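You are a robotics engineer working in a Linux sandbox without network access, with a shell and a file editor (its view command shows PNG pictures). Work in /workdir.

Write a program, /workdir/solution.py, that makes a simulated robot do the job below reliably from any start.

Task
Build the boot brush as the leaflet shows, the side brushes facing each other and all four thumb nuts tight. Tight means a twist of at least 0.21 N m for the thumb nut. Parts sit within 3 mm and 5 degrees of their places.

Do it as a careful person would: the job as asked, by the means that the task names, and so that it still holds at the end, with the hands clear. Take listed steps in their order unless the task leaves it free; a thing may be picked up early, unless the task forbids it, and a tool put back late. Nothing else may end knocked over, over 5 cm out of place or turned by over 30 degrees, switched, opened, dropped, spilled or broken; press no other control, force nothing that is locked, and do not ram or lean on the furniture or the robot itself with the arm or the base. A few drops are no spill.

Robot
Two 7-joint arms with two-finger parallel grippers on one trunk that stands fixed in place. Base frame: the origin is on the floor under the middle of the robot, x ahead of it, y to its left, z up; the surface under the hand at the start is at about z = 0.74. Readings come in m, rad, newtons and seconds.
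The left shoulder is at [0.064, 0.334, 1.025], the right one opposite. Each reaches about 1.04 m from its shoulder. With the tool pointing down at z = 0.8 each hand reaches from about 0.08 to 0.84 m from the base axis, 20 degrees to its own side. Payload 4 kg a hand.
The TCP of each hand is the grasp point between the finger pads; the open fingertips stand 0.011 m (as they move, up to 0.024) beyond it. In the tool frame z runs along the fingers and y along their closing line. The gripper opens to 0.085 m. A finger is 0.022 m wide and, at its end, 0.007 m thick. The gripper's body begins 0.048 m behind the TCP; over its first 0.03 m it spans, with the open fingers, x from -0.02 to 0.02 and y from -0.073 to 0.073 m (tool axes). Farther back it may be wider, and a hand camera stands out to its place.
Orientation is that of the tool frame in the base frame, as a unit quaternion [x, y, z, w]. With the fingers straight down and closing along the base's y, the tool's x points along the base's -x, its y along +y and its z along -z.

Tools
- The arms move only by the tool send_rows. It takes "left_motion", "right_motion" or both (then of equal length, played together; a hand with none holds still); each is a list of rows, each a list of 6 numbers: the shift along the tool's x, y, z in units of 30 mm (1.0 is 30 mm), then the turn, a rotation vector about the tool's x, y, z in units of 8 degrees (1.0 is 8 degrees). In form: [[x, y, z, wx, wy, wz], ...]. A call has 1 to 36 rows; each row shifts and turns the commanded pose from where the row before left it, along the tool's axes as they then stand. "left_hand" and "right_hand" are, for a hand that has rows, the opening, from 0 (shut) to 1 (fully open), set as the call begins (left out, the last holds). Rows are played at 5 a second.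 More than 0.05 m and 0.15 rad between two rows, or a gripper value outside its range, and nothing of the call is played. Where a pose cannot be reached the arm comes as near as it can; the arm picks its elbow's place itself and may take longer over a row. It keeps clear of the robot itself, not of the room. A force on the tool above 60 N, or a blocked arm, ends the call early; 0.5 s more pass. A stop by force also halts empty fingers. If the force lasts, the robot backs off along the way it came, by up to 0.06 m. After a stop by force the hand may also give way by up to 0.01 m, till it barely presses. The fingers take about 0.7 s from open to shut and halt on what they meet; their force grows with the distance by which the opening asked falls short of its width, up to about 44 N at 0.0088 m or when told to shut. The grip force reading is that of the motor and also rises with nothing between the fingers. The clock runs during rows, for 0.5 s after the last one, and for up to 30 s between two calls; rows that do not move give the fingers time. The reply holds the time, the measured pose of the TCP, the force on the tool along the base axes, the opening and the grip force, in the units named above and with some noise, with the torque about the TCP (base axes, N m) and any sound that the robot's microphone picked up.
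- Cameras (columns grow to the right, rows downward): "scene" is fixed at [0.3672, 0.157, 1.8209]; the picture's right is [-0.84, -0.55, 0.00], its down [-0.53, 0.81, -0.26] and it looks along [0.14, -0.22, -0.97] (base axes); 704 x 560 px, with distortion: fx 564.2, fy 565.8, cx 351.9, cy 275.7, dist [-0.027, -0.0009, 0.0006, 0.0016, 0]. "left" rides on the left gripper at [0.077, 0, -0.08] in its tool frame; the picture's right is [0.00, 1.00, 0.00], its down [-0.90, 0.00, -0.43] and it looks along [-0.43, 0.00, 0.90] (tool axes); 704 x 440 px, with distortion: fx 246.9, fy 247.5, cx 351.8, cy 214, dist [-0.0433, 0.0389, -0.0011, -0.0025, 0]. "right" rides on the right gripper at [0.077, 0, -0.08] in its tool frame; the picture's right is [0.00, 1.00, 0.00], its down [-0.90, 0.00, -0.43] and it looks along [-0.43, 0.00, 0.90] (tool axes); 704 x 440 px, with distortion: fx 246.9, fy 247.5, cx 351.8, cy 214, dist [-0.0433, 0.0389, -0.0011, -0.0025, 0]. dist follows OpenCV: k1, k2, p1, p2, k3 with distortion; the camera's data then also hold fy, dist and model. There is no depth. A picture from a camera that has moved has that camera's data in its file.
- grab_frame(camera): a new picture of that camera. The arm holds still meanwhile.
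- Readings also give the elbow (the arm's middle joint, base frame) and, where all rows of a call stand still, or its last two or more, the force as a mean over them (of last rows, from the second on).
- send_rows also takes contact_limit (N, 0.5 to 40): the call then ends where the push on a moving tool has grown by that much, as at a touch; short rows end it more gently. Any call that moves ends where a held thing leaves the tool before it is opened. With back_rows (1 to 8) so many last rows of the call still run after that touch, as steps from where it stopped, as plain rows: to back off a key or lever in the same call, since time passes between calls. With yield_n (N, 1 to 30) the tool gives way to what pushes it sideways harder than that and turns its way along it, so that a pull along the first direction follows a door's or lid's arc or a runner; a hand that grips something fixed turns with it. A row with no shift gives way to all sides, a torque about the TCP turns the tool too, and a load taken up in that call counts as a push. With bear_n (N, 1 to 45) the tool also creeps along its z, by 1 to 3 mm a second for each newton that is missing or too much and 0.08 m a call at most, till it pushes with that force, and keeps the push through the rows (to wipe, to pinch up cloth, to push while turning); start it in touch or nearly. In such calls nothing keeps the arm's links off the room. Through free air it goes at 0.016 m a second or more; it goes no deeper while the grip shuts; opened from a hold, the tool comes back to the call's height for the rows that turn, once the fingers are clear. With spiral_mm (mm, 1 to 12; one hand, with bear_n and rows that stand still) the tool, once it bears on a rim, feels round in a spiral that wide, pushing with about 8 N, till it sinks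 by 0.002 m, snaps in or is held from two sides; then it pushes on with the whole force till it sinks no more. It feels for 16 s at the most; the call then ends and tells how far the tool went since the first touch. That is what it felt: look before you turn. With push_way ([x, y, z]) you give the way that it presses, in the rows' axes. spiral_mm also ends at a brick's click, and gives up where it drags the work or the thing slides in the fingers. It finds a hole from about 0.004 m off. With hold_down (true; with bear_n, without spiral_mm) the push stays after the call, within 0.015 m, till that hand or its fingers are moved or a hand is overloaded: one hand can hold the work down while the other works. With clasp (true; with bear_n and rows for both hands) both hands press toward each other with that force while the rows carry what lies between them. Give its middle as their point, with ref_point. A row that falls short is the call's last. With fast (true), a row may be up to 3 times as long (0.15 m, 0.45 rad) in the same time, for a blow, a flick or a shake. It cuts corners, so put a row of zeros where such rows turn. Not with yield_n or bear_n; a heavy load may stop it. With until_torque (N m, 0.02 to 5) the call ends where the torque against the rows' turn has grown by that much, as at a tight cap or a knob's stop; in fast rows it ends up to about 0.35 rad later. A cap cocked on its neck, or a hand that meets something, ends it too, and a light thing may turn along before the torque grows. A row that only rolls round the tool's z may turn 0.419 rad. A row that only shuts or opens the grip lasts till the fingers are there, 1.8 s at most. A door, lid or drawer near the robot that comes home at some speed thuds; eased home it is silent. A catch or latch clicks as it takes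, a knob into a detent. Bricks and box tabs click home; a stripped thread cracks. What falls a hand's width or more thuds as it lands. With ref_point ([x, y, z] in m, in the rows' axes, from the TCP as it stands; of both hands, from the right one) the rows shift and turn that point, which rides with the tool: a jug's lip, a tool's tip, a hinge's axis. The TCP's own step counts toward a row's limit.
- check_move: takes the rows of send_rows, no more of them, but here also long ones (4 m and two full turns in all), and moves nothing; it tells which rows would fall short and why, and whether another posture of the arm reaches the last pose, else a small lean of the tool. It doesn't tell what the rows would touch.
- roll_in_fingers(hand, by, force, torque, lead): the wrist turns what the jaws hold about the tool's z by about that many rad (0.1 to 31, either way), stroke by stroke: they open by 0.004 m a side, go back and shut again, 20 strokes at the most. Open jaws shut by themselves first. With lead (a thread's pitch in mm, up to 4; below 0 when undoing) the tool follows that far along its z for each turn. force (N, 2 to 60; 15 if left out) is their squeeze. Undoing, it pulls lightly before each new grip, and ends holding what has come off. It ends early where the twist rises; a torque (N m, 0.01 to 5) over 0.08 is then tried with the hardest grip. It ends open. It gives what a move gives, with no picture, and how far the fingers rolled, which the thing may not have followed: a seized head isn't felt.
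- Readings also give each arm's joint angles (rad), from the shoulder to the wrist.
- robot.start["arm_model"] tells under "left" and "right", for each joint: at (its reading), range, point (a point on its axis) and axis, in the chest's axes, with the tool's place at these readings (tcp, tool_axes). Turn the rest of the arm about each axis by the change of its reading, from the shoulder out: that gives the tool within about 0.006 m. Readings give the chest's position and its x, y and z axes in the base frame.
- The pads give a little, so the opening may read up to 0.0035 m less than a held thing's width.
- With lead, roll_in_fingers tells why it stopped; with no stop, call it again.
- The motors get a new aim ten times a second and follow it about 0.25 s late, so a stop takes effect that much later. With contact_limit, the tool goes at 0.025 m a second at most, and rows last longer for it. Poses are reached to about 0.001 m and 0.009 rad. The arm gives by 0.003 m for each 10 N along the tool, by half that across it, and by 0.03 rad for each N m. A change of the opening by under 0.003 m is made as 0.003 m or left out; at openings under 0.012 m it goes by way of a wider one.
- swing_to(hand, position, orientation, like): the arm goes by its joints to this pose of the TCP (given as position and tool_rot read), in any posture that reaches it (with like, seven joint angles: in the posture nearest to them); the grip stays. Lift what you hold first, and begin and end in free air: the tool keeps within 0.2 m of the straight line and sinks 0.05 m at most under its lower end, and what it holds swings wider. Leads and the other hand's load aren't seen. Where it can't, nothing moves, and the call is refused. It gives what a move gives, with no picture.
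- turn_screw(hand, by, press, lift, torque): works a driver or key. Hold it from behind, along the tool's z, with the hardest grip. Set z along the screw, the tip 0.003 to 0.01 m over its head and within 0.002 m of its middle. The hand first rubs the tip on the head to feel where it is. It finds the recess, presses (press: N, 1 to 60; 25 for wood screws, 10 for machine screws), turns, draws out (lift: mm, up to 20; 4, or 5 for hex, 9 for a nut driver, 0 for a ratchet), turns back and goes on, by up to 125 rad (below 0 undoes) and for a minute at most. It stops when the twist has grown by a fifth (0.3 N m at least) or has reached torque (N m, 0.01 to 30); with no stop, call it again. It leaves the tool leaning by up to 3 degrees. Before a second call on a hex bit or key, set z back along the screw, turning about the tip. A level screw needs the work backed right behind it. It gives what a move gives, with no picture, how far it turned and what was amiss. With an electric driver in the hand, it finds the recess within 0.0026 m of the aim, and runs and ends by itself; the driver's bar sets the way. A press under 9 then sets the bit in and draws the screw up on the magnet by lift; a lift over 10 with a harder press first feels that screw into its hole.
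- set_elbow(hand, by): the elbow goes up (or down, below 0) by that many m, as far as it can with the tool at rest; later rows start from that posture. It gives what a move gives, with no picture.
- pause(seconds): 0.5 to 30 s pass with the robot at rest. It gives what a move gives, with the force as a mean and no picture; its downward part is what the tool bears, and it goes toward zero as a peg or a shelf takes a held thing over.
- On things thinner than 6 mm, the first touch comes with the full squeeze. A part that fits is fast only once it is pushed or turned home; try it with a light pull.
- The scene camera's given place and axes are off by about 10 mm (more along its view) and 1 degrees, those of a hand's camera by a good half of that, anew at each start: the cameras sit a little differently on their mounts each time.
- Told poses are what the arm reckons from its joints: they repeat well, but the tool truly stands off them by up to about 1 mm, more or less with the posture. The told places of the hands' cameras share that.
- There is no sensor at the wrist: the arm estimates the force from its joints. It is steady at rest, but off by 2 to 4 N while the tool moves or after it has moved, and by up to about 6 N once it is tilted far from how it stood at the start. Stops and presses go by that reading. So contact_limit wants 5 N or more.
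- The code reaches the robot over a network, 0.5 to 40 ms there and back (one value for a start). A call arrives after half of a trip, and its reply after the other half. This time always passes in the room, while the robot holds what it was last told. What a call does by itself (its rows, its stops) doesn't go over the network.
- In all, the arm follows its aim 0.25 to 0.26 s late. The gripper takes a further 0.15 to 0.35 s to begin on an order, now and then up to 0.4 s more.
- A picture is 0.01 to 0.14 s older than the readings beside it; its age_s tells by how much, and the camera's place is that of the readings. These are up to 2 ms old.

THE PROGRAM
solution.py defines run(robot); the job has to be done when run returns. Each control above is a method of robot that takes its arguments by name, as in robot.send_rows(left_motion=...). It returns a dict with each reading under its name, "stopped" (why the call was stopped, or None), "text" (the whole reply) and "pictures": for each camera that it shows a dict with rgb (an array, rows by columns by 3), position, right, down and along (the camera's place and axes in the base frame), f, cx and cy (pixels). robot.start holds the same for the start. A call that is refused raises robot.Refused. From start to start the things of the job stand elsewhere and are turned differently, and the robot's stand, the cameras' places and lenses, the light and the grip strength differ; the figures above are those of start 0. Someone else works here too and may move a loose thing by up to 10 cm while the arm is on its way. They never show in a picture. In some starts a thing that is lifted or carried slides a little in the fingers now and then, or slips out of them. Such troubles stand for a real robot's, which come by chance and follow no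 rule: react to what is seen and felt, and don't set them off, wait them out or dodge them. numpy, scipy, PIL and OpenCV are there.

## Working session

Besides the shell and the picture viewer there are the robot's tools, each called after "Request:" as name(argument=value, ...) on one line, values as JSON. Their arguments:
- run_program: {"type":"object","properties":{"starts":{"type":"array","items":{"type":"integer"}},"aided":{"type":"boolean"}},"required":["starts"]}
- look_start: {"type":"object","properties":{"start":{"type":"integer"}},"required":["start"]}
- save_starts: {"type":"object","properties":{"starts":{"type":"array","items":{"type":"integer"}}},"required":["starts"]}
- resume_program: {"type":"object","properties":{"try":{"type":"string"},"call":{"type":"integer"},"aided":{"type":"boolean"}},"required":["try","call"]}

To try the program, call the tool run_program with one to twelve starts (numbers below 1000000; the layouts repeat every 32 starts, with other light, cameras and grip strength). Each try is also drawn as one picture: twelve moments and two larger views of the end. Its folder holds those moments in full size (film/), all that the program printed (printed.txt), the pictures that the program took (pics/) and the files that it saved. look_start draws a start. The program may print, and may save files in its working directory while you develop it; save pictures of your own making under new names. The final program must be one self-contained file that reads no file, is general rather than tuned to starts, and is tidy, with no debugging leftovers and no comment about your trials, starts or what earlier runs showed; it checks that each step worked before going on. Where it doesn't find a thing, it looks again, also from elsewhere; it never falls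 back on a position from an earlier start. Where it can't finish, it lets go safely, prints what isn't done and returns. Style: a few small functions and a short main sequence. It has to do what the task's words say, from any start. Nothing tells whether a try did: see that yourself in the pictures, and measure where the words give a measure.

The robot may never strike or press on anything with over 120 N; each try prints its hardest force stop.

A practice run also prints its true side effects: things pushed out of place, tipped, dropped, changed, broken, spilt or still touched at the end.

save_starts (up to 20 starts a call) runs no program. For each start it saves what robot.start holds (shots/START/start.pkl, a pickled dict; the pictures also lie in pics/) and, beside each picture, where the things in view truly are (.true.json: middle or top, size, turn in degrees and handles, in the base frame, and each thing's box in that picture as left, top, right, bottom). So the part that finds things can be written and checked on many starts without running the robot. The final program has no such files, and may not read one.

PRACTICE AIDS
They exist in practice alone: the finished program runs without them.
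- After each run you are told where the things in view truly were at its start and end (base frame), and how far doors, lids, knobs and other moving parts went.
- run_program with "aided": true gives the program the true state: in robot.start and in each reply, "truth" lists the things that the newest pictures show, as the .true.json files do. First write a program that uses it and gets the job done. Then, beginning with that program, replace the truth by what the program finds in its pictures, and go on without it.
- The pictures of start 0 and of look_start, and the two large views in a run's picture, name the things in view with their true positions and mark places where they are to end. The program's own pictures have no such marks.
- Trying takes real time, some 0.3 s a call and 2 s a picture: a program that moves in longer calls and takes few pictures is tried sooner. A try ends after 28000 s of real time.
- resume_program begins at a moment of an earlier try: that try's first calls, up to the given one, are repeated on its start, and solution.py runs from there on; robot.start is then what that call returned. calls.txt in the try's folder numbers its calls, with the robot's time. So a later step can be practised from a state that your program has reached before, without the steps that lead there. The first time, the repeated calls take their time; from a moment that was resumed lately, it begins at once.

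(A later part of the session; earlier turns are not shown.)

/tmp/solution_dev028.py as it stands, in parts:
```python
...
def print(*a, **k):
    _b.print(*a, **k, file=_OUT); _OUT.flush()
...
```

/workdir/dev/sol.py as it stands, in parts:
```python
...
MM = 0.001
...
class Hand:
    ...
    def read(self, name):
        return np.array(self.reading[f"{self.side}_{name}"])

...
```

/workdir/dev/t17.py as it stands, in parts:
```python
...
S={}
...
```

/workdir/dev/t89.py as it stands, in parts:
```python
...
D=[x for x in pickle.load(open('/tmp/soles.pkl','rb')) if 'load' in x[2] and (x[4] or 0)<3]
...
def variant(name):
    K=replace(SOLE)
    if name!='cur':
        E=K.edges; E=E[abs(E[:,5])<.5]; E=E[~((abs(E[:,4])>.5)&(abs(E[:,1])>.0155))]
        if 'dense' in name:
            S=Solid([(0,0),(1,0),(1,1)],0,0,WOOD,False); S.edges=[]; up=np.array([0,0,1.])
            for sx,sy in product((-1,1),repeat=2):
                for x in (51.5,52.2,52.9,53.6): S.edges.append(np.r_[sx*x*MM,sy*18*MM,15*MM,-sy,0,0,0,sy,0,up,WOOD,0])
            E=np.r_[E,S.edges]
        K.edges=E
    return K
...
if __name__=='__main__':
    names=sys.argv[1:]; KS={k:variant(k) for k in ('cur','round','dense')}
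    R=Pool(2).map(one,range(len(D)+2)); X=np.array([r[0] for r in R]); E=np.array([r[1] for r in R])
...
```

```bash
cd /workdir/dev; python3 - <<'E'
s=open('t89.py').read()
s=s.replace("""        E=K.edges; E=E[abs(E[:,5])<.5]; E=E[~((abs(E[:,4])>.5)&(abs(E[:,1])>.0155))]
""","""        E=K.edges
        if 'keep' not in name: E=E[abs(E[:,5])<.5]; E=E[~((abs(E[:,4])>.5)&(abs(E[:,1])>.0155))]
""").replace("for x in (51.5,52.2,52.9,53.6): S.edges.append(np.r_[sx*x*MM,sy*18*MM,","for x in ((51.2,51.7,52.2,52.7,53.2,53.7) if '6' in name else (51.5,52.2,52.9,53.6)): S.edges.append(np.r_[sx*x*MM,sy*18*MM,")
s=s.replace("VAR={","VAR={'keep27':('keepdense',est_edges,27),'keep627':('keepdense6',est_edges,27),").replace("('cur','round','dense')","('cur','round','dense','keepdense','keepdense6')")
s+="        print('    worst',[(i,(D[i][:2] if i<len(D) else 400),E[i,j].round(1).tolist()) for i in np.argsort(-abs(E[:,j,1]-np.median(E[:,j,1])))[:6].tolist()])\n"
open('t89.py','w').write(s)
E
time OMP_NUM_THREADS=1 python3 t89.py dense27 keep27 keep627
```

```text
dense27 x [-2.3 -0.7 -0.4  0.2  0.7  1.1  1.9] z [-8.4 -3.8 -2.1 -1.2 -0.2  0.4  8.7] edges [0.62 0.7  0.96]
    offset>9: [[-0.3, 1.0], [0.7, -1.3], [0.4, 0.2], [0.1, -0.8], [0.5, -3.6], [-0.4, -3.8], [-0.1, -2.8], [0.3, -1.7], [0.5, -0.8], [0.6, -2.2], [0.6, 0.0], [-0.1, -1.6], [0.2, -1.2], [0.2, -1.1]]
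    worst [(134, ('031_start330', 20), [-2.3, 8.7, 0.8]), (187, ('031_start354', 31), [1.9, -8.4, 0.8]), (186, ('031_start354', 30), [1.8, -7.5, 1.0]), (109, ('030_start347', 19), [-0.6, 3.6, 0.6]), (63, ('028_start312', 22), [-1.1, 2.8, 0.7]), (108, ('030_start347', 18), [0.7, -4.9, 0.7])]
keep27 x [-1.1 -0.9 -0.6 -0.   0.5  1.   1.8] z [-8.4 -3.7 -1.6 -0.7  0.4  1.1  2.1] edges [0.57 0.68 0.89]
    offset>9: [[-0.4, 1.0], [0.5, -1.1], [0.3, 0.3], [0.0, -0.8], [0.4, -3.6], [-0.4, -3.7], [-0.5, 1.2], [0.2, -1.6], [0.3, -0.7], [0.4, -2.1], [0.5, 0.2], [-0.4, -0.9], [-0.1, -1.1], [0.1, -1.1]]
    worst [(187, ('031_start354', 31), [1.8, -8.4, 0.7]), (186, ('031_start354', 30), [1.8, -7.4, 0.8]), (109, ('030_start347', 19), [1.2, -4.7, 0.7]), (97, ('030_start343', 24), [0.5, -3.9, 0.6]), (115, ('030_start348', 29), [-0.4, -3.7, 0.7]), (114, ('030_start348', 28), [0.4, -3.6, 0.8])]
keep627 x [-1.1 -0.9 -0.6  0.   0.5  1.   1.8] z [-8.4 -3.8 -1.7 -0.8  0.2  1.   2.1] edges [0.56 0.66 0.9 ]
    offset>9: [[-0.4, 1.2], [0.5, -1.2], [0.3, 0.5], [-0.0, -0.8], [0.4, -3.6], [-0.4, -3.6], [-0.5, 1.1], [0.2, -1.6], [0.3, -0.7], [0.4, -2.1], [0.6, -0.7], [-0.5, -1.3], [-0.0, -1.1], [0.1, -1.1]]
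    worst [(187, ('031_start354', 31), [1.8, -8.4, 0.7]), (186, ('031_start354', 30), [1.8, -7.5, 0.9]), (108, ('030_start347', 18), [0.6, -4.9, 0.6]), (109, ('030_start347', 19), [1.2, -4.7, 0.7]), (97, ('030_start343', 24), [0.5, -3.9, 0.6]), (79, ('030_start339', 28), [-0.2, 2.1, 0.9])]
real	4m20.729s
user	8m36.011s
sys	0m0.264s
```

```bash
cd /workdir; cat dev/build.sh; wc -l dev/src/*.py; cat dev/src/10_geometry.py dev/src/20_shapes.py
```

```text
#!/bin/bash
# usage: build.sh [extra files appended]
cd /workdir; cat dev/src/[0-9]*.py > dev/sol.py; cat dev/sol.py "$@" > solution.py; python3 -c "import ast;ast.parse(open('solution.py').read())"
   90 dev/src/10_geometry.py
  232 dev/src/20_shapes.py
   38 dev/src/25_maps.py
  385 dev/src/30_vision.py
  155 dev/src/35_strays.py
  195 dev/src/40_arm.py
  210 dev/src/50_plan.py
  210 dev/src/60_bench.py
  455 dev/src/70_job.py
 1970 total
"""Builds the boot brush as its leaflet shows: sole brushes, mud bar, spacers, side brushes, thumb nuts.

Things are found by fitting their shapes to the hand cameras' pictures, after each camera has been
calibrated on the base plate. Poses are 4 x 4 matrices in metres; shapes are written in millimetres.
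"""
from copy import copy
from dataclasses import dataclass, replace
from functools import lru_cache
from itertools import chain, islice, product

import cv2
import numpy as np
from scipy.ndimage import gaussian_filter
from scipy.spatial.transform import Rotation

MM = 0.001
DEG = np.pi / 180
TABLE = 0.74
inv = np.linalg.inv
norm = np.linalg.norm


class Setback(Exception):
    """A step did not work; it may be tried again after a new look."""


# ---------------------------------------------------------------- geometry

def pose(position=(0, 0, 0), turn=(0, 0, 0)):
    """The pose with this position and this rotation vector."""
    matrix = np.eye(4)
    matrix[:3, :3] = cv2.Rodrigues(np.array(turn, float))[0]
    matrix[:3, 3] = position
    return matrix


def spin(angle):
    return pose(turn=(0, 0, angle))


def raised(frame, height):
    return pose((0, 0, height)) @ frame


def turn_of(frame):
    return Rotation.from_matrix(frame[:3, :3]).as_rotvec()


def heading(frame):
    return np.arctan2(frame[1, 0], frame[0, 0])


def slant(frame):
    """How far the frame's z axis stands off the upward direction."""
    return np.arccos(np.clip(frame[2, 2], -1, 1))


def levelled(frame, z):
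    return pose((*frame[:2, 3], z)) @ spin(heading(frame))


def is_near(frame, other, distance, angle):
    return norm(frame[:3, 3] - other[:3, 3]) < distance and norm(turn_of(inv(frame) @ other)) < angle


def wrap(angle):
    return (angle + np.pi) % (2 * np.pi) - np.pi


def apply(frame, points):
    return np.asarray(points) @ frame[:3, :3].T + frame[:3, 3]


def unit(vectors):
    return vectors / np.maximum(norm(vectors, axis=-1, keepdims=True), 1e-12)


def lattice(low, high, pitch):
    """Points all through a box."""
    return np.array(list(product(*(np.linspace(a, b, int((b - a) / pitch) + 2) for a, b in zip(low, high)))))


def nudged(frame, step, pivot):
    """The frame after a shift and a turn (six numbers) along the axes of the pivot."""
    return pivot @ pose(step[:3], step[3:]) @ inv(pivot) @ frame


DOWN = pose(turn=(0, np.pi, 0))


# ---------------------------------------------------------------- shapes

UNSEEN, BLUE, GREEN, WOOD, RUST, BLACK, WHITE, BRASS, STEEL, HOLE = range(10)


class Solid:
    """A convex upright prism of one colour. A HOLE is only the mouth of a bore, an UNSEEN one a line on an underside."""

    def __init__(self, outline, low, high, colour, sharp=True, creased=True):
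        outline = np.asarray(outline, float)
        self.colour = colour
        bottom, top = (np.c_[outline, np.full(len(outline), z)] * MM for z in (low, high))
        self.corners = np.r_[bottom, top]
        up = np.array([0, 0, 1.0])
        sides = unit(np.cross(np.roll(top, -1, 0) - top, up))
        self.normals = np.r_[sides, [up, -up]]
        self.offsets = np.r_[(sides * top).sum(1), high * MM, -low * MM]
        self.edges = []
        for k in range(len(outline) if sharp else 0):
            following = (k + 1) % len(outline)
            self.add_edge(top[k], top[following], sides[k], -up if colour == UNSEEN else up, creased)
            if high > low:
                self.add_edge(bottom[k], bottom[following], sides[k], -up, creased)
                self.add_edge(bottom[k], top[k], sides[k], sides[k - 1], crease=False)

    def add_edge(self, start, end, face, other_face, crease):
        """Samples an edge: point, direction, both faces' normals, colour, whether it shows as a crease."""
        length = norm(end - start)
        count = int(np.clip(length / (2.5 * MM), 1, 4 + length / (5 * MM)))
        for share in (np.arange(count) + 0.5) / count:
            self.edges.append(np.r_[start + share * (end - start), (end - start) / length,
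                                    face, other_face, self.colour, crease])

    def moved(self, frame):
        other, turn = copy(self), frame[:3, :3].T
        other.corners, other.normals = apply(frame, self.corners), self.normals @ turn
        other.offsets = self.offsets + other.normals @ frame[:3, 3]
        other.edges = [np.r_[apply(frame, edge[:3]), (edge[3:12].reshape(3, 3) @ turn).ravel(), edge[12:]] for edge in self.edges]
        return other

    def gaps(self, points):
        """How far each point lies outside this solid, at least."""
        return (points @ self.normals.T - self.offsets).max(1)

    def hides(self, points, eye):
        """Which of the points this solid hides from the eye."""
        depth = self.offsets - 0.2 * MM - points @ self.normals.T
        rate = (eye - points) @ self.normals.T
        crossing = depth / np.where(abs(rate) < 1e-12, 1e-12, rate)
        enter = np.where(rate < 0, crossing, 0).max(1)
        leave = np.where(rate >= 0, crossing, 1).min(1)
        return np.maximum(enter, 0) < np.minimum(leave, 1)


def box(xs, ys, zs, colour=BLACK, sharp=True, creased=True):
    (x0, x1), (y0, y1) = sorted(xs), sorted(ys)
    return Solid([(x0, y0), (x1, y0), (x1, y1), (x0, y1)], *zs, colour, sharp, creased)


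def rod(x, y, diameter, zs, colour, sharp=True):
    angles = np.linspace(0, 2 * np.pi, 12 if diameter < 12 else 32, endpoint=False)
    radius = diameter / 2 / np.cos(angles[1] / 2)
    return Solid(np.c_[x + radius * np.cos(angles), y + radius * np.sin(angles)], *zs, colour, sharp)


def bore(x, y, diameter, z):
    return rod(x, y, diameter, (z, z), HOLE)


def ring_below(diameter):
    return rod(0, 0, diameter, (0, 0), UNSEEN)


@dataclass(eq=False)
class Kind:
    """A kind of thing. Its frame lies under its middle, x along its length; the fingers close along y."""
    name: str
    solids: list
    colour: int                 # the colour that gives it away
    period: float               # it looks the same after this turn about z; 0 if it is round
    count: int = 1
    sides: tuple = (0, 0)       # y of the faces that the fingers take
    tip_height: float = 0       # of the fingertips over its underside
    grip_offsets: tuple = (0,)  # where along x it may be taken
    entry: float = 0            # how far it slides down its pins, posts or slots
    bites: tuple = ()           # pieces (axis, xs, ys, zs) that may be squeezed along that axis to pick it up anyhow
    reversible: bool = False    # whether it is the same upside down
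    slack: float = 10           # how far above its seat it may seem to stop and yet be home
    most_lean: float = 56       # of the tool, in degrees, as it fits the part
    most_slew: float = 0        # by how many degrees the closing fingers may turn it
    rolls: tuple = (0,)         # the turns about x, in degrees, at which it stands on the table

    def __post_init__(self):
        self.edges = np.array([edge for solid in self.solids for edge in solid.edges])
        self.corners = np.concatenate([solid.corners for solid in self.solids])
        self.skin = np.r_[self.corners, self.edges[:, :3]]
        self.middle = (self.corners.min(0) + self.corners.max(0)) / 2
        self.size = np.ptp(self.corners, axis=0)
        self.width = (self.sides[1] - self.sides[0]) * MM

    def resting(self, middle, angle, roll=0):
        """The pose in which it stands on the table, with its middle at this place and with this heading."""
        frame = spin(angle) @ pose(turn=(roll * DEG, 0, 0))
        frame[:3, 3] = *(middle[:2] - apply(frame, self.middle)[:2]), TABLE - apply(frame, self.corners)[:, 2].min()
        return frame

    def alike(self, frame):
        """The poses that cannot be told from this one."""
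        return np.array([frame @ spin(angle) for angle in np.arange(0, 2 * np.pi - 0.01, self.period or 15 * DEG)])

    def turned_over(self, frame):
        """The pose with the other side up, and the first solid in the same place."""
        middle = self.solids[0].corners.mean(0)
        return frame @ pose(middle) @ DOWN @ pose(-middle)

    def coincides(self, frame, other, distance, angle):
        """Whether it lies much the same in both poses."""
        offset = inv(frame) @ other
        twist = abs((heading(offset) + self.period / 2) % self.period - self.period / 2) if self.period else 0
        return norm(apply(offset, self.middle) - self.middle) < distance and max(slant(offset), twist) < angle


PLATE = 13.7
PINS = list(product((-62, 0, 62), (-36, 36)))
POSTS = list(product((-66.9, 53.1), (-100, 100)))
SLOT = -114
THREAD = 7.5     # a nut that is set on its post has this far to go

BASE = Kind("base", [box((-129.4, 92.7), (-124.5, 124.5), (0, 12.5), GREEN)]
            + [rod(x, y, 6.4, (22.8, 23.8), WHITE) for x, y in PINS]
            + [rod(x, y, 7.5, (PLATE, 88.5), GREEN) for x, y in POSTS]
            + [rod(x, y, 7.5, (88.5, 96.7), WHITE) for x, y in POSTS]
            + [rod(x, y, 6, (96.7, 101), WHITE) for x, y in POSTS]
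            + [box((SLOT - 8.3, SLOT + 8.3), (58.1 * s, 77.6 * s), (PLATE, 41.3), GREEN) for s in (-1, 1)],
            GREEN, 2 * np.pi)
SOLE = Kind("sole brush", [box((-55, 55), (-18, 18), (0, 15), WOOD, creased=False)]
            + [box((-51, 51), (y - 2.9, y + 2.9), (15, 39), BLACK, sharp=False) for y in (-13.2, -4.4, 4.4, 13.2)],
            BLACK, np.pi, 3, (-18, 18), 3, (0, -15, 15), 10,
            ((1, (-53, 53), (-18, 18), (0, 15)), (1, (-50, 50), (-16, 16), (19, 39)), (2, (-50, 50), (-16, 16), (0, 39))),
            slack=5.5, most_slew=8)
BAR = Kind("mud bar", [box((-70, 70), (-2, 2), (10, 52), STEEL, creased=False),
                       box((-69.1, 69.1), (-1.1, 1.1), (8, 8), UNSEEN, sharp=False), box((-69.1, 69.1), (-1.1, 1.1), (54, 54), STEEL)],
           STEEL, np.pi, 1, (-2, 2), 34, (0, -20, 20, -40, 40), 28,
           ((1, (-70, 70), (-2, 2), (8, 54)), (2, (-70, 70), (-2, 2), (8, 54))), reversible=True, most_slew=16)
BLOCK = Kind("bar block", [box((-40, 40), (-28, 28), (0, 8), WOOD), box((-40, 40), (-12, 12), (8, 26), WOOD)], WOOD, np.pi)
# The mud bar as it stands in its block.
RACK = replace(BAR, solids=BLOCK.solids + BAR.solids, colour=WOOD, reversible=False, bites=((1, (-70, 70), (-2, 2), (33, 54)),))
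SPACER = Kind("spacer", [rod(0, 0, 22, (0.6, 34.4), WHITE), rod(0, 0, 20, (0, 0.6), WHITE, sharp=False), bore(0, 0, 8.7, 34.4)],
              WHITE, 0, 4, (-11, 11), 22, (0,), 87.3,
              ((1, (-4, 4), (-11, 11), (0, 35)), (2, (-7, 7), (-7, 7), (0, 35))), reversible=True)
SIDE = Kind("side brush", [box((-85, 85), (-13, 13), (0, 40), WOOD),
                           box((-78, 78), (13, 42), (3, 37), RUST, sharp=False),
                           bore(-60, 0, 9.2, 40), bore(60, 0, 9.2, 40)],
            RUST, 2 * np.pi, 2, (-13, 42), 18, (0, -20, 20), 52.3,
            ((1, (-78, 78), (-13, 42), (3, 37)), (2, (-85, 85), (-13, 13), (0, 40))), reversible=True, most_slew=8, rolls=(0, -6))
NUT = Kind("thumb nut", [rod(0, 0, 29, (5.4, 16.5), BRASS), rod(0, 0, 16, (0, 5.4), BRASS, sharp=False), bore(0, 0, 8.6, 16.5),
                        ring_below(8.6), ring_below(16)],
           BRASS, 0, 4, (-15, 15), 4, (0,), 4.8,
           ((1, (-4, 4), (-15, 15), (5.4, 16.5)), (2, (-5.5, 5.5), (-5.5, 5.5), (0, 16.5))), slack=1.3, most_lean=1)


SEATS = ([(SOLE, pose((x * MM, 0, PLATE * MM)) @ spin(np.pi / 2)) for x in (0, -62, 62)]
         + [(BAR, pose((SLOT * MM, 0, (PLATE - 8) * MM)) @ spin(np.pi / 2))]
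         + [(SPACER, pose(np.multiply((x, y, PLATE), MM))) for x, y in POSTS]
         + [(SIDE, pose(np.multiply((-6.9, y, PLATE + 35), MM)) @ spin(turn)) for y, turn in ((-100, 0), (100, np.pi))]
         + [(NUT, pose(np.multiply((x, y, PLATE + 75 + THREAD), MM))) for x, y in POSTS])


def fingertip(width):
    """How far the fingertips stand beyond the TCP at this opening."""
    return np.sqrt((57.1 * MM) ** 2 - (width / 2 - 4.9 * MM) ** 2) - 31.8 * MM


def fingers(width):
    """The fingers and their links at this opening, as boxes in the tool frame."""
    half, tip = width / 2 / MM, fingertip(width) / MM
    solids = [box((-20, 20), (-half - 33, half + 33), (-78, -48), sharp=False)]
    for s in (-1, 1):
        solids += [box((-11, 11), (s * half, s * (half + 7.5)), (tip - 7, tip), sharp=False),
                   box((-11, 11), (s * half, s * (half + 13.5)), (tip - 38, tip - 7), sharp=False),
                   box((-18, 18), (s * half * 0.7, s * (half + 31)), (-48, tip - 39), sharp=False)]
    return solids


HAND_BODY = [box((-20, 20), (-72, 72), (-95, -62), sharp=False), rod(0, 0, 84, (-310, -98), BLACK, sharp=False),
             box((40, 100), (-18, 18), (-120, -80), sharp=False), box((-58, -30), (-18, 18), (-120, -82), sharp=False),
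             box((35, 86), (-47, 47), (-172, -134), sharp=False)]


@lru_cache
def hand_points(width):
    """Points all over the hand at this opening, in the tool frame."""
    points = []
    for solid in fingers(width) + HAND_BODY:
        inner = lattice(solid.corners.min(0), solid.corners.max(0), 9 * MM)
        points.append(inner[abs(solid.gaps(inner)) < 3 * MM])
    return np.concatenate(points)


@dataclass(eq=False)
class Thing:
    kind: Kind
    pose: np.ndarray

    @property
    def middle(self):
        return apply(self.pose, self.kind.middle)

    @property
    def foot(self):
        """How far its lowest point is over the table."""
        return apply(self.pose, self.kind.corners)[:, 2].min() - TABLE

    @property
    def top(self):
        return apply(self.pose, self.kind.corners)[:, 2].max()

    @property
    def upright(self):
        return slant(self.pose) < 7 * DEG and abs(self.foot) < MM


def assembly(parts):
    """The base with these parts on it, as one shape."""
    return replace(BASE, solids=BASE.solids + [solid.moved(part.pose) for part in parts for solid in part.kind.solids])


def carried(frame, things):
    """The things, whose poses are given in this frame, in the robot's frame."""
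    return [Thing(thing.kind, frame @ thing.pose) for thing in things]
```

```bash
cd /workdir; cat dev/src/70_job.py
```

```text
# ---------------------------------------------------------------- bringing the base within reach

PIN_OPENING = 24 * MM
OVERSHOOT = 4 * MM


def seats_in_reach(hands, base):
    """Whether a hand that points straight down gets to every seat that needs it so."""
    for kind, seat in SEATS:
        grips, costs = upright_grips(kind)
        tools = kind.alike(pose((4 * MM, 0, 0)) @ base @ seat)[None] @ grips[costs == 0][:, None]
        if kind in (SOLE, BAR, NUT) and not any((hand.reaches(tools) & hand.reaches(raised(tools, (kind.entry + 11) * MM))).any()
                                                for hand in hands):
            return False
    return True


def shift_for_base(bench):
    """A small shift that brings all seats within reach, over table that is as free as can be."""
    taken = widened(heights_of(bench.loose), 6 * MM) > TABLE + MM
    plate = apply(bench.base.pose, BASE.solids[0].corners)

    def cost(shift):
        swept = np.zeros(GRID, np.uint8)
        swept[cells(np.r_[plate, plate + shift + OVERSHOOT * unit(shift)])] = 1
        return norm(shift) + MM * (taken & (outline_of(swept) > 0)).sum()

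    shifts = np.array(list(product(np.arange(-0.15, 0, 0.005), np.arange(-0.1, 0.101, 0.01), [0])))
    for shift in sorted(shifts, key=cost):
        if seats_in_reach(bench.hands, pose(shift) @ bench.base.pose):
            return shift + OVERSHOOT * unit(shift)
    raise Setback("the base cannot be brought within reach")


def pin_grip(bench, shift):
    """A hand and its pose round a pin that leads the base's middle along the shift, with the fingers closing that way."""
    base, room = bench.base, Room(bench.heights())
    pins = apply(base.pose, [(x * MM, y * MM, (PLATE + 3) * MM + fingertip(6 * MM)) for x, y in PINS])
    leads = unit((pins - base.middle)[:, :2]) @ unit(shift[:2])
    tools = np.array([tool_at(pin, np.arctan2(shift[1], shift[0]) + turn) for pin in pins for turn in (np.pi / 2, -np.pi / 2)])
    costs = room.tightness(tools, hand_points(PIN_OPENING)) - 3 * np.repeat(leads, 2)
    costs = np.array([np.where(hand.reaches(tools) & hand.reaches(pose(shift) @ tools), costs + hand.strain(tools), np.inf)
                      for hand in bench.hands])
    if costs.min() == np.inf:
        raise Setback("no pin of the base is within reach")
    side, best = np.unravel_index(costs.argmin(), costs.shape)
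    return bench.hands[side], tools[best]


def pull(hand, shift):
    """Slides what the hand grips along the table. The arm gives under the load, so it is led on till it is there, then eased."""
    goal, led, step = hand.pose[:3, 3] + shift, hand.pose[:3, 3], 5 * MM * unit(shift)
    while (goal - hand.pose[:3, 3]) @ step > 0 and norm(led - hand.pose[:3, 3]) < 40 * MM:
        hand.move(pose(step) @ hand.pose, stride=3 * MM)
        led = led + step
    hand.move(pose(hand.pose[:3, 3] - led) @ hand.pose, stride=6 * MM)


def draw_base_near(bench):
    """Slides the base nearer by one of its pins if a seat is out of reach. Tells whether all are within reach now."""
    before = bench.base.pose
    if seats_in_reach(bench.hands, before):
        return True
    shift = shift_for_base(bench)
    hand, tool = pin_grip(bench, shift)
    bench.call(hand)
    hand.travel(hand.aloft(tool), PIN_OPENING)
    if not bench.place_base(hand.look()) or not is_near(before, bench.base.pose, 5 * MM, 3 * DEG):
        raise Setback("the base is not where it was")
    if hand.move(tool, contact_limit=10):
        raise Setback("the fingers did not get down round the base's pin")
    hand.grip(0)
    pull(hand, shift)
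    bench.base.pose = pose((*(hand.pose - tool)[:2, 3], 0)) @ bench.base.pose
    hand.grip(PIN_OPENING)
    hand.rise()
    bench.seek_base()
    return False


# ---------------------------------------------------------------- taking parts and putting them down

def seen_at(view, part, spread, others):
    """The part's pose as the picture shows it, or None if it is not about where it should be."""
    frame, edges = fit_edges([view], part.kind, part.pose, spread, pose(part.middle), others)
    if edges > 0.45:
        return frame if part.kind.coincides(frame, part.pose, 4 * MM, 6 * DEG) else None
    colour = likeness(view, view.without(others), part.kind, part.pose)[0]
    return part.pose if part.kind is SOLE and colour > 0.55 else None       # from straight above, its bristles hide its edges


def confirm(bench, view, part):
    """Makes sure that a loose part is where it is thought to be."""
    bench.observe(view)
    if part in bench.loose:
        frame = seen_at(view, part, ON_TABLE / 5, bench.things(but=part))
        if frame is None:
            bench.strays.append(bench.lift_out(part))
        else:
            part.pose = frame
    if part not in bench.loose:
        raise Setback(f"the {part.kind.name} is not where it should be")


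def choose_plan(bench, kind, seat):
    """The best plan for the next move, if any: to right a fallen part, to fit a part, or to stand it where it is handier."""
    def best(parts, goal=None):
        rooms = [Room(bench.heights(but=part)) for part in parts]
        return cheapest(plan_for(hand, part, room, goal) for part, room in zip(parts, rooms) for hand in bench.hands)

    fallen = [thing for thing in bench.loose if not thing.upright]
    parts = [thing for thing in bench.loose if thing.kind.name == kind.name and thing.upright]
    return best(fallen) or best(parts, bench.base.pose @ seat) or best([] if fallen else parts)


def slide_clear(bench, kind):
    """Presses the shut fingers on a part that no hand can take, and slides it to where it is nearer or has more room."""
    part = min((thing for thing in bench.loose if thing.kind is kind or not thing.upright), key=lambda thing: thing.upright, default=None)
    if not part:
        raise Setback(f"no {kind.name} is found that a hand can take")
    hand, tools = plan_slide(bench.hands, part, Room(bench.heights(but=part)), bench.way_out(part))
    bench.call(hand)
    hand.travel(raised(tools[0], 15 * MM), 0)
    bench.strays.append(bench.lift_out(part))
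    for tool, following in zip(tools[::2], [*tools[2::2], tools[-1]]):
        hand.move(raised(tool, part.middle[2] - part.top - 15 * MM), stride=3 * MM, contact_limit=7)
        depth = hand.pose[2, 3] - tool[2, 3] - 5 * MM
        if hand.move(raised(tool, depth), raised(following, depth), stride=5 * MM, contact_limit=20):
            break
    hand.rise()
    bench.search()


def approach(bench, plan):
    """Brings the open hand over the part till a picture shows it right below. Gives the plan for that place."""
    hand, part = plan.hand, plan.part
    bench.call(hand)
    hover, opening = hand.aloft(plan.hover), FULL_OPENING
    for _ in range(5):
        hand.travel(hover, opening)
        confirm(bench, hand.look(), part)
        plan = plan_for(hand, part, Room(bench.heights(but=part)), plan.goal)
        if not plan:
            raise Setback(f"the {part.kind.name} cannot be taken as planned")
        if is_near(hand.pose, plan.hover, 7 * MM, 20 * DEG) and opening == plan.width + 2 * plan.gap:
            return plan
        hover, opening = plan.hover, plan.width + 2 * plan.gap
        hand.grip(opening)
    raise Setback(f"the {part.kind.name} does not keep still")


def take(bench, plan):
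    hand = plan.hand
    hand.move(plan.hover)
    part = bench.lift_out(plan.part)
    scrape = 3 * MM if part.top < TABLE + 6 * MM else 0     # only fingertips that bear on the table catch a flat part's edges
    if not hand.move(raised(plan.pick, -scrape), contact_limit=10):
        hand.seize(part.kind, plan.grip, plan.pick, plan.width, plan.gap)
    if not hand.load:
        hand.move(plan.hover)
        bench.strays.append(part)
        raise Setback(f"the fingers missed the {part.kind.name}")


def hand_over(giver, taker, frame, grip):
    """Passes the held part to the other hand, which takes it so that it can stand it upright."""
    kind, given, taken = giver.load.kind, frame @ inv(giver.load.pose), frame @ grip
    giver.travel(given @ BACK)
    taker.travel(taken @ BACK, kind.width + 2 * PICK_GAP)
    try:
        giver.move(given, stride=20 * MM)
        taker.move(taken @ pose((0, 0, -45 * MM)))
        if is_near(giver.pose, given, 3 * MM, 2 * DEG) and not taker.move(taken, contact_limit=10):
            taker.seize(kind, grip, giver.pose @ giver.load.pose @ grip, kind.width, PICK_GAP)
        if not taker.load:
            raise Setback(f"the other hand missed the {kind.name}")
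        giver.release(PICK_GAP)
    finally:
        for hand in sorted((giver, taker), key=lambda hand: hand.load is not None):
            hand.move(hand.pose @ BACK, stride=20 * MM)


def resting_poses(bench, hand, attitude):
    """The poses at free places, with this side of it down, in which the hand can set its part down; the handiest first."""
    kind = hand.load.kind
    centred = pose((*-apply(attitude, kind.middle)[:2], 0)) @ attitude
    frames = np.array([pose((*place, 0), (0, 0, angle)) @ centred
                       for place, angle in product(bench.free_places(kind)[:80], np.arange(12) * np.pi / 6)]).reshape(-1, 4, 4)
    costs = best_tools(hand, (frames @ inv(hand.load.pose))[:, None], hand_points(hand.width + 2 * PLACE_GAP) - (0, 0, 2 * MM),
                       Room(bench.heights()), LIFT)[1] + 0.0005 * np.arange(len(frames))
    return list(frames[costs.argsort()[:(costs < np.inf).sum()]])


def can_stand(hand):
    """Whether the hand's grip lets it stand its part upright."""
    return hand.load.pose[2, 2] < -0.5 and abs(hand.load.pose[1, 2]) < 0.1


def resting_pose(bench, hand):
    """Where the held part is best set down: upright and so that a hand can fit it from there, else as it hangs."""
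    kind, room = hand.load.kind, Room(bench.heights())
    goal = bench.base.pose @ next(seat for number, (wanted, seat) in enumerate(SEATS) if wanted is kind and number not in bench.fitted)
    frames = resting_poses(bench, hand, laid_flat(kind, np.eye(4))) if can_stand(hand) else []
    for frame in frames[:120]:
        if any(plan_upright(other, Thing(kind, frame), room, goal) for other in bench.hands):
            return frame
    frames = frames or resting_poses(bench, hand, laid_flat(kind, DOWN @ hand.load.pose))
    if not frames:
        raise Setback(f"there is no room to set the {kind.name} down")
    return frames[0]


def put_down(bench, hand):
    """Sets the held part down on the table, and makes sure that it stays there."""
    kind, frame = hand.load.kind, resting_pose(bench, hand)
    part, target = Thing(kind, tidied(kind, frame)), frame @ inv(hand.load.pose)
    bench.call(hand)
    hand.travel(raised(target, 30 * MM))
    hand.move(raised(target, -10 * MM), stride=3 * MM, contact_limit=7)
    hand.release()
    hand.move(raised(hand.pose, LIFT), stride=10 * MM)
    bench.loose.append(part)
    hand.rise()
    confirm(bench, hand.look(), part)


def regrip(bench, hand):
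    """Has the other hand take the held part over if this one cannot stand it upright. Gives the hand that holds it then."""
    meeting = None if can_stand(hand) else plan_meeting(hand, bench.other(hand))
    if meeting:
        hand_over(hand, bench.other(hand), *meeting)
    return bench.other(hand) if meeting else hand


# ---------------------------------------------------------------- fitting parts

SLIDES = np.arange(-9, 9.1, 0.6)
IN_HAND = np.array([1.5 * MM, 0.5 * MM, 1.5 * MM, 0.3 * DEG, 0.3 * DEG, 0.5 * DEG])
ON_SEAT = np.array([1.5 * MM] * 3 + [2 * DEG] * 3)
ON_POST = np.array([0.5 * MM, 0.5 * MM, 5 * MM, 0, 0, 0])
CLOSE_BY = np.array([(0, 0), (3, 0), (-3, 0), (0, 3), (0, -3)]) * MM
TURNS = [(0.35, 15)] * 4 + [(0.3, 60), (0.25, 60)]      # twist and squeeze; weak fingers slip short of the first twist
PITCH = 1.25


def steadied(view, kind, frame, before):
    """The pose of a small part without a slight shift along the line of sight, which one picture cannot tell."""
    shift, ray = apply(frame, kind.middle) - apply(before, kind.middle), unit(apply(before, kind.middle) - view.camera[:3, 3])
    along = (shift @ ray) * ray
    return pose(-along) @ frame if norm(along) < 3.5 * MM and norm(shift - along) < 1.3 * MM else frame


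def check_load(view):
    """Finds how the part truly sits in the fingers; it may have slid along their faces."""
    kind, before = view.hand.load.kind, view.load[0].pose
    if kind is BAR:
        frame = before @ pose((bar_slide(view, before), 0, 0)) if shows_bar_end(inv(view.hand.load.pose)) else before
    else:
        along = np.arange(-27, 27.1, 0.6) if kind is SOLE else SLIDES
        slides = [view.tool[:3, :3] @ (x * MM, 0, z * MM) for x, z in product(along, SLIDES)]
        frame, edges = fit_edges([view], kind, best_shift(view, kind, before, slides), IN_HAND, view.tool, reaches=(2, 1.5))
        if edges == 0:      # none of them is in sight
            return
        if edges < 0.4:
            raise Setback(f"the {kind.name} does not sit in the fingers as it should")
    view.hand.load.pose = inv(view.tool) @ (frame if kind.period else steadied(view, kind, frame, before))


def refit_base(bench, view, number):
    """The base's pose as this picture shows it, near this seat above all."""
    parts, others = [part for other, part in bench.fitted.items() if other != number], bench.loose + view.load
    pivot = pose((bench.base.pose @ SEATS[number][1])[:3, 3])
    base, edges = fit_nearby(view, assembly(parts), bench.base.pose, CLOSE_BY, pivot, others)
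    if edges < 0.5:
        raise Setback("the base is not where it was")
    bench.base.pose = levelled(base, TABLE)
    return fit_edges([view], BASE, base, BASE_FINE, pivot, carried(base, parts) + others, (2.5, 1.5))[0]


def aim(bench, hand, number, seat):
    """Fits the held part and the base to one picture. Gives the tool's pose that has the part on its seat."""
    view = hand.look()
    check_load(view)
    return refit_base(bench, view, number) @ seat @ inv(hand.load.pose)


def press_home(hand, target):
    """Lowers the held part onto its pins, posts or slots. Tells whether they took it; if not, it is drawn back."""
    kind = hand.load.kind
    above = raised(target, (kind.entry + 8) * MM)
    hand.settle(above)
    hand.move(raised(target, -10 * MM), stride=3 * MM, contact_limit=8 if kind is NUT else 16)
    return hand.pose[2, 3] - target[2, 3] < kind.slack * MM or bool(hand.move(above, stride=3 * MM, contact_limit=10))


def stands_proud(hand, part):
    """Feels with the shut fingers whether the part that they have just let go stands too high."""
    level, opening = raised(hand.pose, part.top + MM - apply(hand.pose, hand_points(0))[:, 2].min()), hand.width
    hand.move(raised(level, 22 * MM))
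    hand.grip(0)
    touched = hand.move(level, stride=3 * MM, contact_limit=7)
    hand.move(raised(level, 22 * MM))
    hand.grip(opening)
    return bool(touched)


def insert(bench, hand, number, goal):
    """Puts the held part on its seat, trying a little to either side if it lands on top, and makes sure that it stays there."""
    kind, seat = SEATS[number]
    seat = min(kind.alike(seat), key=lambda frame: norm(turn_of(inv(bench.base.pose @ frame) @ goal)))
    hand.travel(hand.aloft(raised(bench.base.pose @ seat @ inv(hand.load.pose), (kind.entry + 28) * MM)))
    target = aim(bench, hand, number, seat)
    for aside in (0,) if kind is BAR else (0, -1.5 * MM, 1.5 * MM, -3.5 * MM, 3.5 * MM):
        hand.travel(raised(target, (kind.entry + 28) * MM))
        target = aim(bench, hand, number, seat)
        if press_home(hand, pose(aside * unit(target[:3, 0] * (1, 1, 0))) @ target):
            break
    else:
        raise Setback(f"the {kind.name} does not go home")
    part = Thing(kind, target @ hand.load.pose)
    hand.release()
    propped = kind is BAR and stands_proud(hand, part)      # from above, it looks the same with an end on top of its slot
    hand.rise()
    if propped or seen_at(hand.look(), part, ON_SEAT, bench.things()) is None:
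        bench.strays.append(part)
        raise Setback(f"the {kind.name} is not on its seat")
    bench.fitted[number] = Thing(kind, seat)


def nut_height(bench, hand, number):
    """Looks at a nut on its post. Gives its pose as this hand sees it, and how far it has yet to go down."""
    view, nut, seat = hand.look(), bench.fitted[number], SEATS[number][1]
    base = refit_base(bench, view, number)
    others = carried(base, [part for part in bench.fitted.values() if part is not nut])
    frame, edges = max((fit_edges([view], NUT, raised(base @ seat, -share * THREAD * MM), ON_POST, others=others, reaches=(3, 1.5))
                        for share in (0, 0.5, 1)), key=lambda fit: fit[1])
    if edges < 0.45:
        bench.strays.append(Thing(NUT, base @ bench.fitted.pop(number).pose))
        raise Setback("a thumb nut is not seen on its post")
    nut.pose = raised(seat, (inv(base @ seat) @ frame)[2, 3])
    return frame[:3, 3], nut.pose[2, 3] - seat[2, 3] + THREAD * MM


def nut_grip(bench, number):
    """The nearest hand that reaches a nut on its post, and its pose round the nut."""
    nut, (grips, costs) = bench.base.pose @ bench.fitted[number].pose, upright_grips(NUT)
    for hand in sorted(bench.hands, key=lambda hand: norm(hand.pose[:3, 3] - nut[:3, 3])):
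        (frame,), (cost,) = plan_seat(hand, NUT, grips[[costs.argmin()]], Room(heights_of([bench.base])), nut)
        if cost < np.inf:
            return hand, frame @ grips[costs.argmin()]
    raise Setback("a thumb nut is out of reach")


def tighten(bench, number):
    """Turns a nut down its post till the twist has risen. Tells whether it has, with the nut down on the side brush."""
    place, (hand, tool) = (bench.base.pose @ bench.fitted[number].pose)[:3, 3], nut_grip(bench, number)
    bench.call(hand)
    hand.travel(raised(tool, 33 * MM), NUT.width + 2 * PLACE_GAP)
    tool = pose(nut_height(bench, hand, number)[0] - place) @ tool
    if hand.move(tool, contact_limit=10):
        raise Setback("the fingers did not get down round the thumb nut")
    for twist, squeeze in TURNS:
        hand.reading = hand.robot.roll_in_fingers(hand=hand.side, by=31, force=squeeze, torque=twist, lead=PITCH)
        if hand.reading["stopped"]:
            break
    risen = "twist" in (hand.reading["stopped"] or "")
    hand.move(raised(hand.pose, 36 * MM))
    return nut_height(bench, hand, number)[1] < 2.5 * MM and risen


def deliver(bench, hand, number):
    """Sets a part down to be taken afresh. The mud bar may topple there, so it goes straight to its seat if the grip allows."""
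    kind, seat = SEATS[number]
    if kind is BAR and hand.load.kind is BAR and can_stand(hand):
        (goal,), (cost,) = plan_seat(hand, BAR, inv(hand.load.pose)[None], Room(bench.heights()), bench.base.pose @ seat)
        if cost < np.inf:
            bench.call(hand)
            return insert(bench, hand, number, goal)
    put_down(bench, hand)


def fit_part(bench, number):
    """Makes the next move toward having a part fast on this seat. Tells whether it is."""
    kind, seat = SEATS[number]
    if number in bench.fitted:
        return kind is not NUT or tighten(bench, number)
    plan = choose_plan(bench, kind, seat)
    if not plan:
        return slide_clear(bench, kind)
    plan = approach(bench, plan)
    take(bench, plan)
    if plan.goal is None:
        deliver(bench, regrip(bench, plan.hand), number)
    else:
        insert(bench, plan.hand, number, plan.goal)
    return False


# ---------------------------------------------------------------- the job

TRIES = 20


def free_hands(bench):
    """Lifts the hands clear and sets down whatever they hold."""
    for hand in bench.hands:
        if hand.pose[2, 3] < 1:
            hand.rise()
        if hand.load:
            put_down(bench, hand)


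def recover(bench):
    """Frees the hands after a setback and looks for whatever is no longer accounted for."""
    free_hands(bench)
    bench.strays += [hand.lost for hand in bench.hands if hand.lost]
    for hand in bench.hands:
        hand.lost = None
    if bench.table.any():
        bench.seek_base()
        bench.search()


def persist(bench, step, *arguments):
    """Repeats a step till it tells that it is done; after a setback, things are first put in order."""
    in_order = True
    for _ in range(TRIES):
        try:
            if not in_order:
                recover(bench)
            in_order = True
            if step(bench, *arguments):
                return True
        except Exception as setback:    # a refused call or a fit that breaks down is a setback, too
            print(f"Setback: {setback}.")
            in_order = False
    return False


def withdraw(bench):
    """Lets go safely and takes both hands aside."""
    free_hands(bench)
    for hand in bench.hands:
        hand.park()
    return True


def run(robot):
    bench = Bench(robot)
    undone = list(range(len(SEATS)))
    if persist(bench, Bench.survey) and persist(bench, draw_base_near):
        while undone and persist(bench, fit_part, undone[0]):
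            undone.pop(0)
    persist(bench, withdraw)
    print(f"Not fitted or not tight: {', '.join(SEATS[number][0].name for number in undone)}." if undone else "The boot brush is built.")
```

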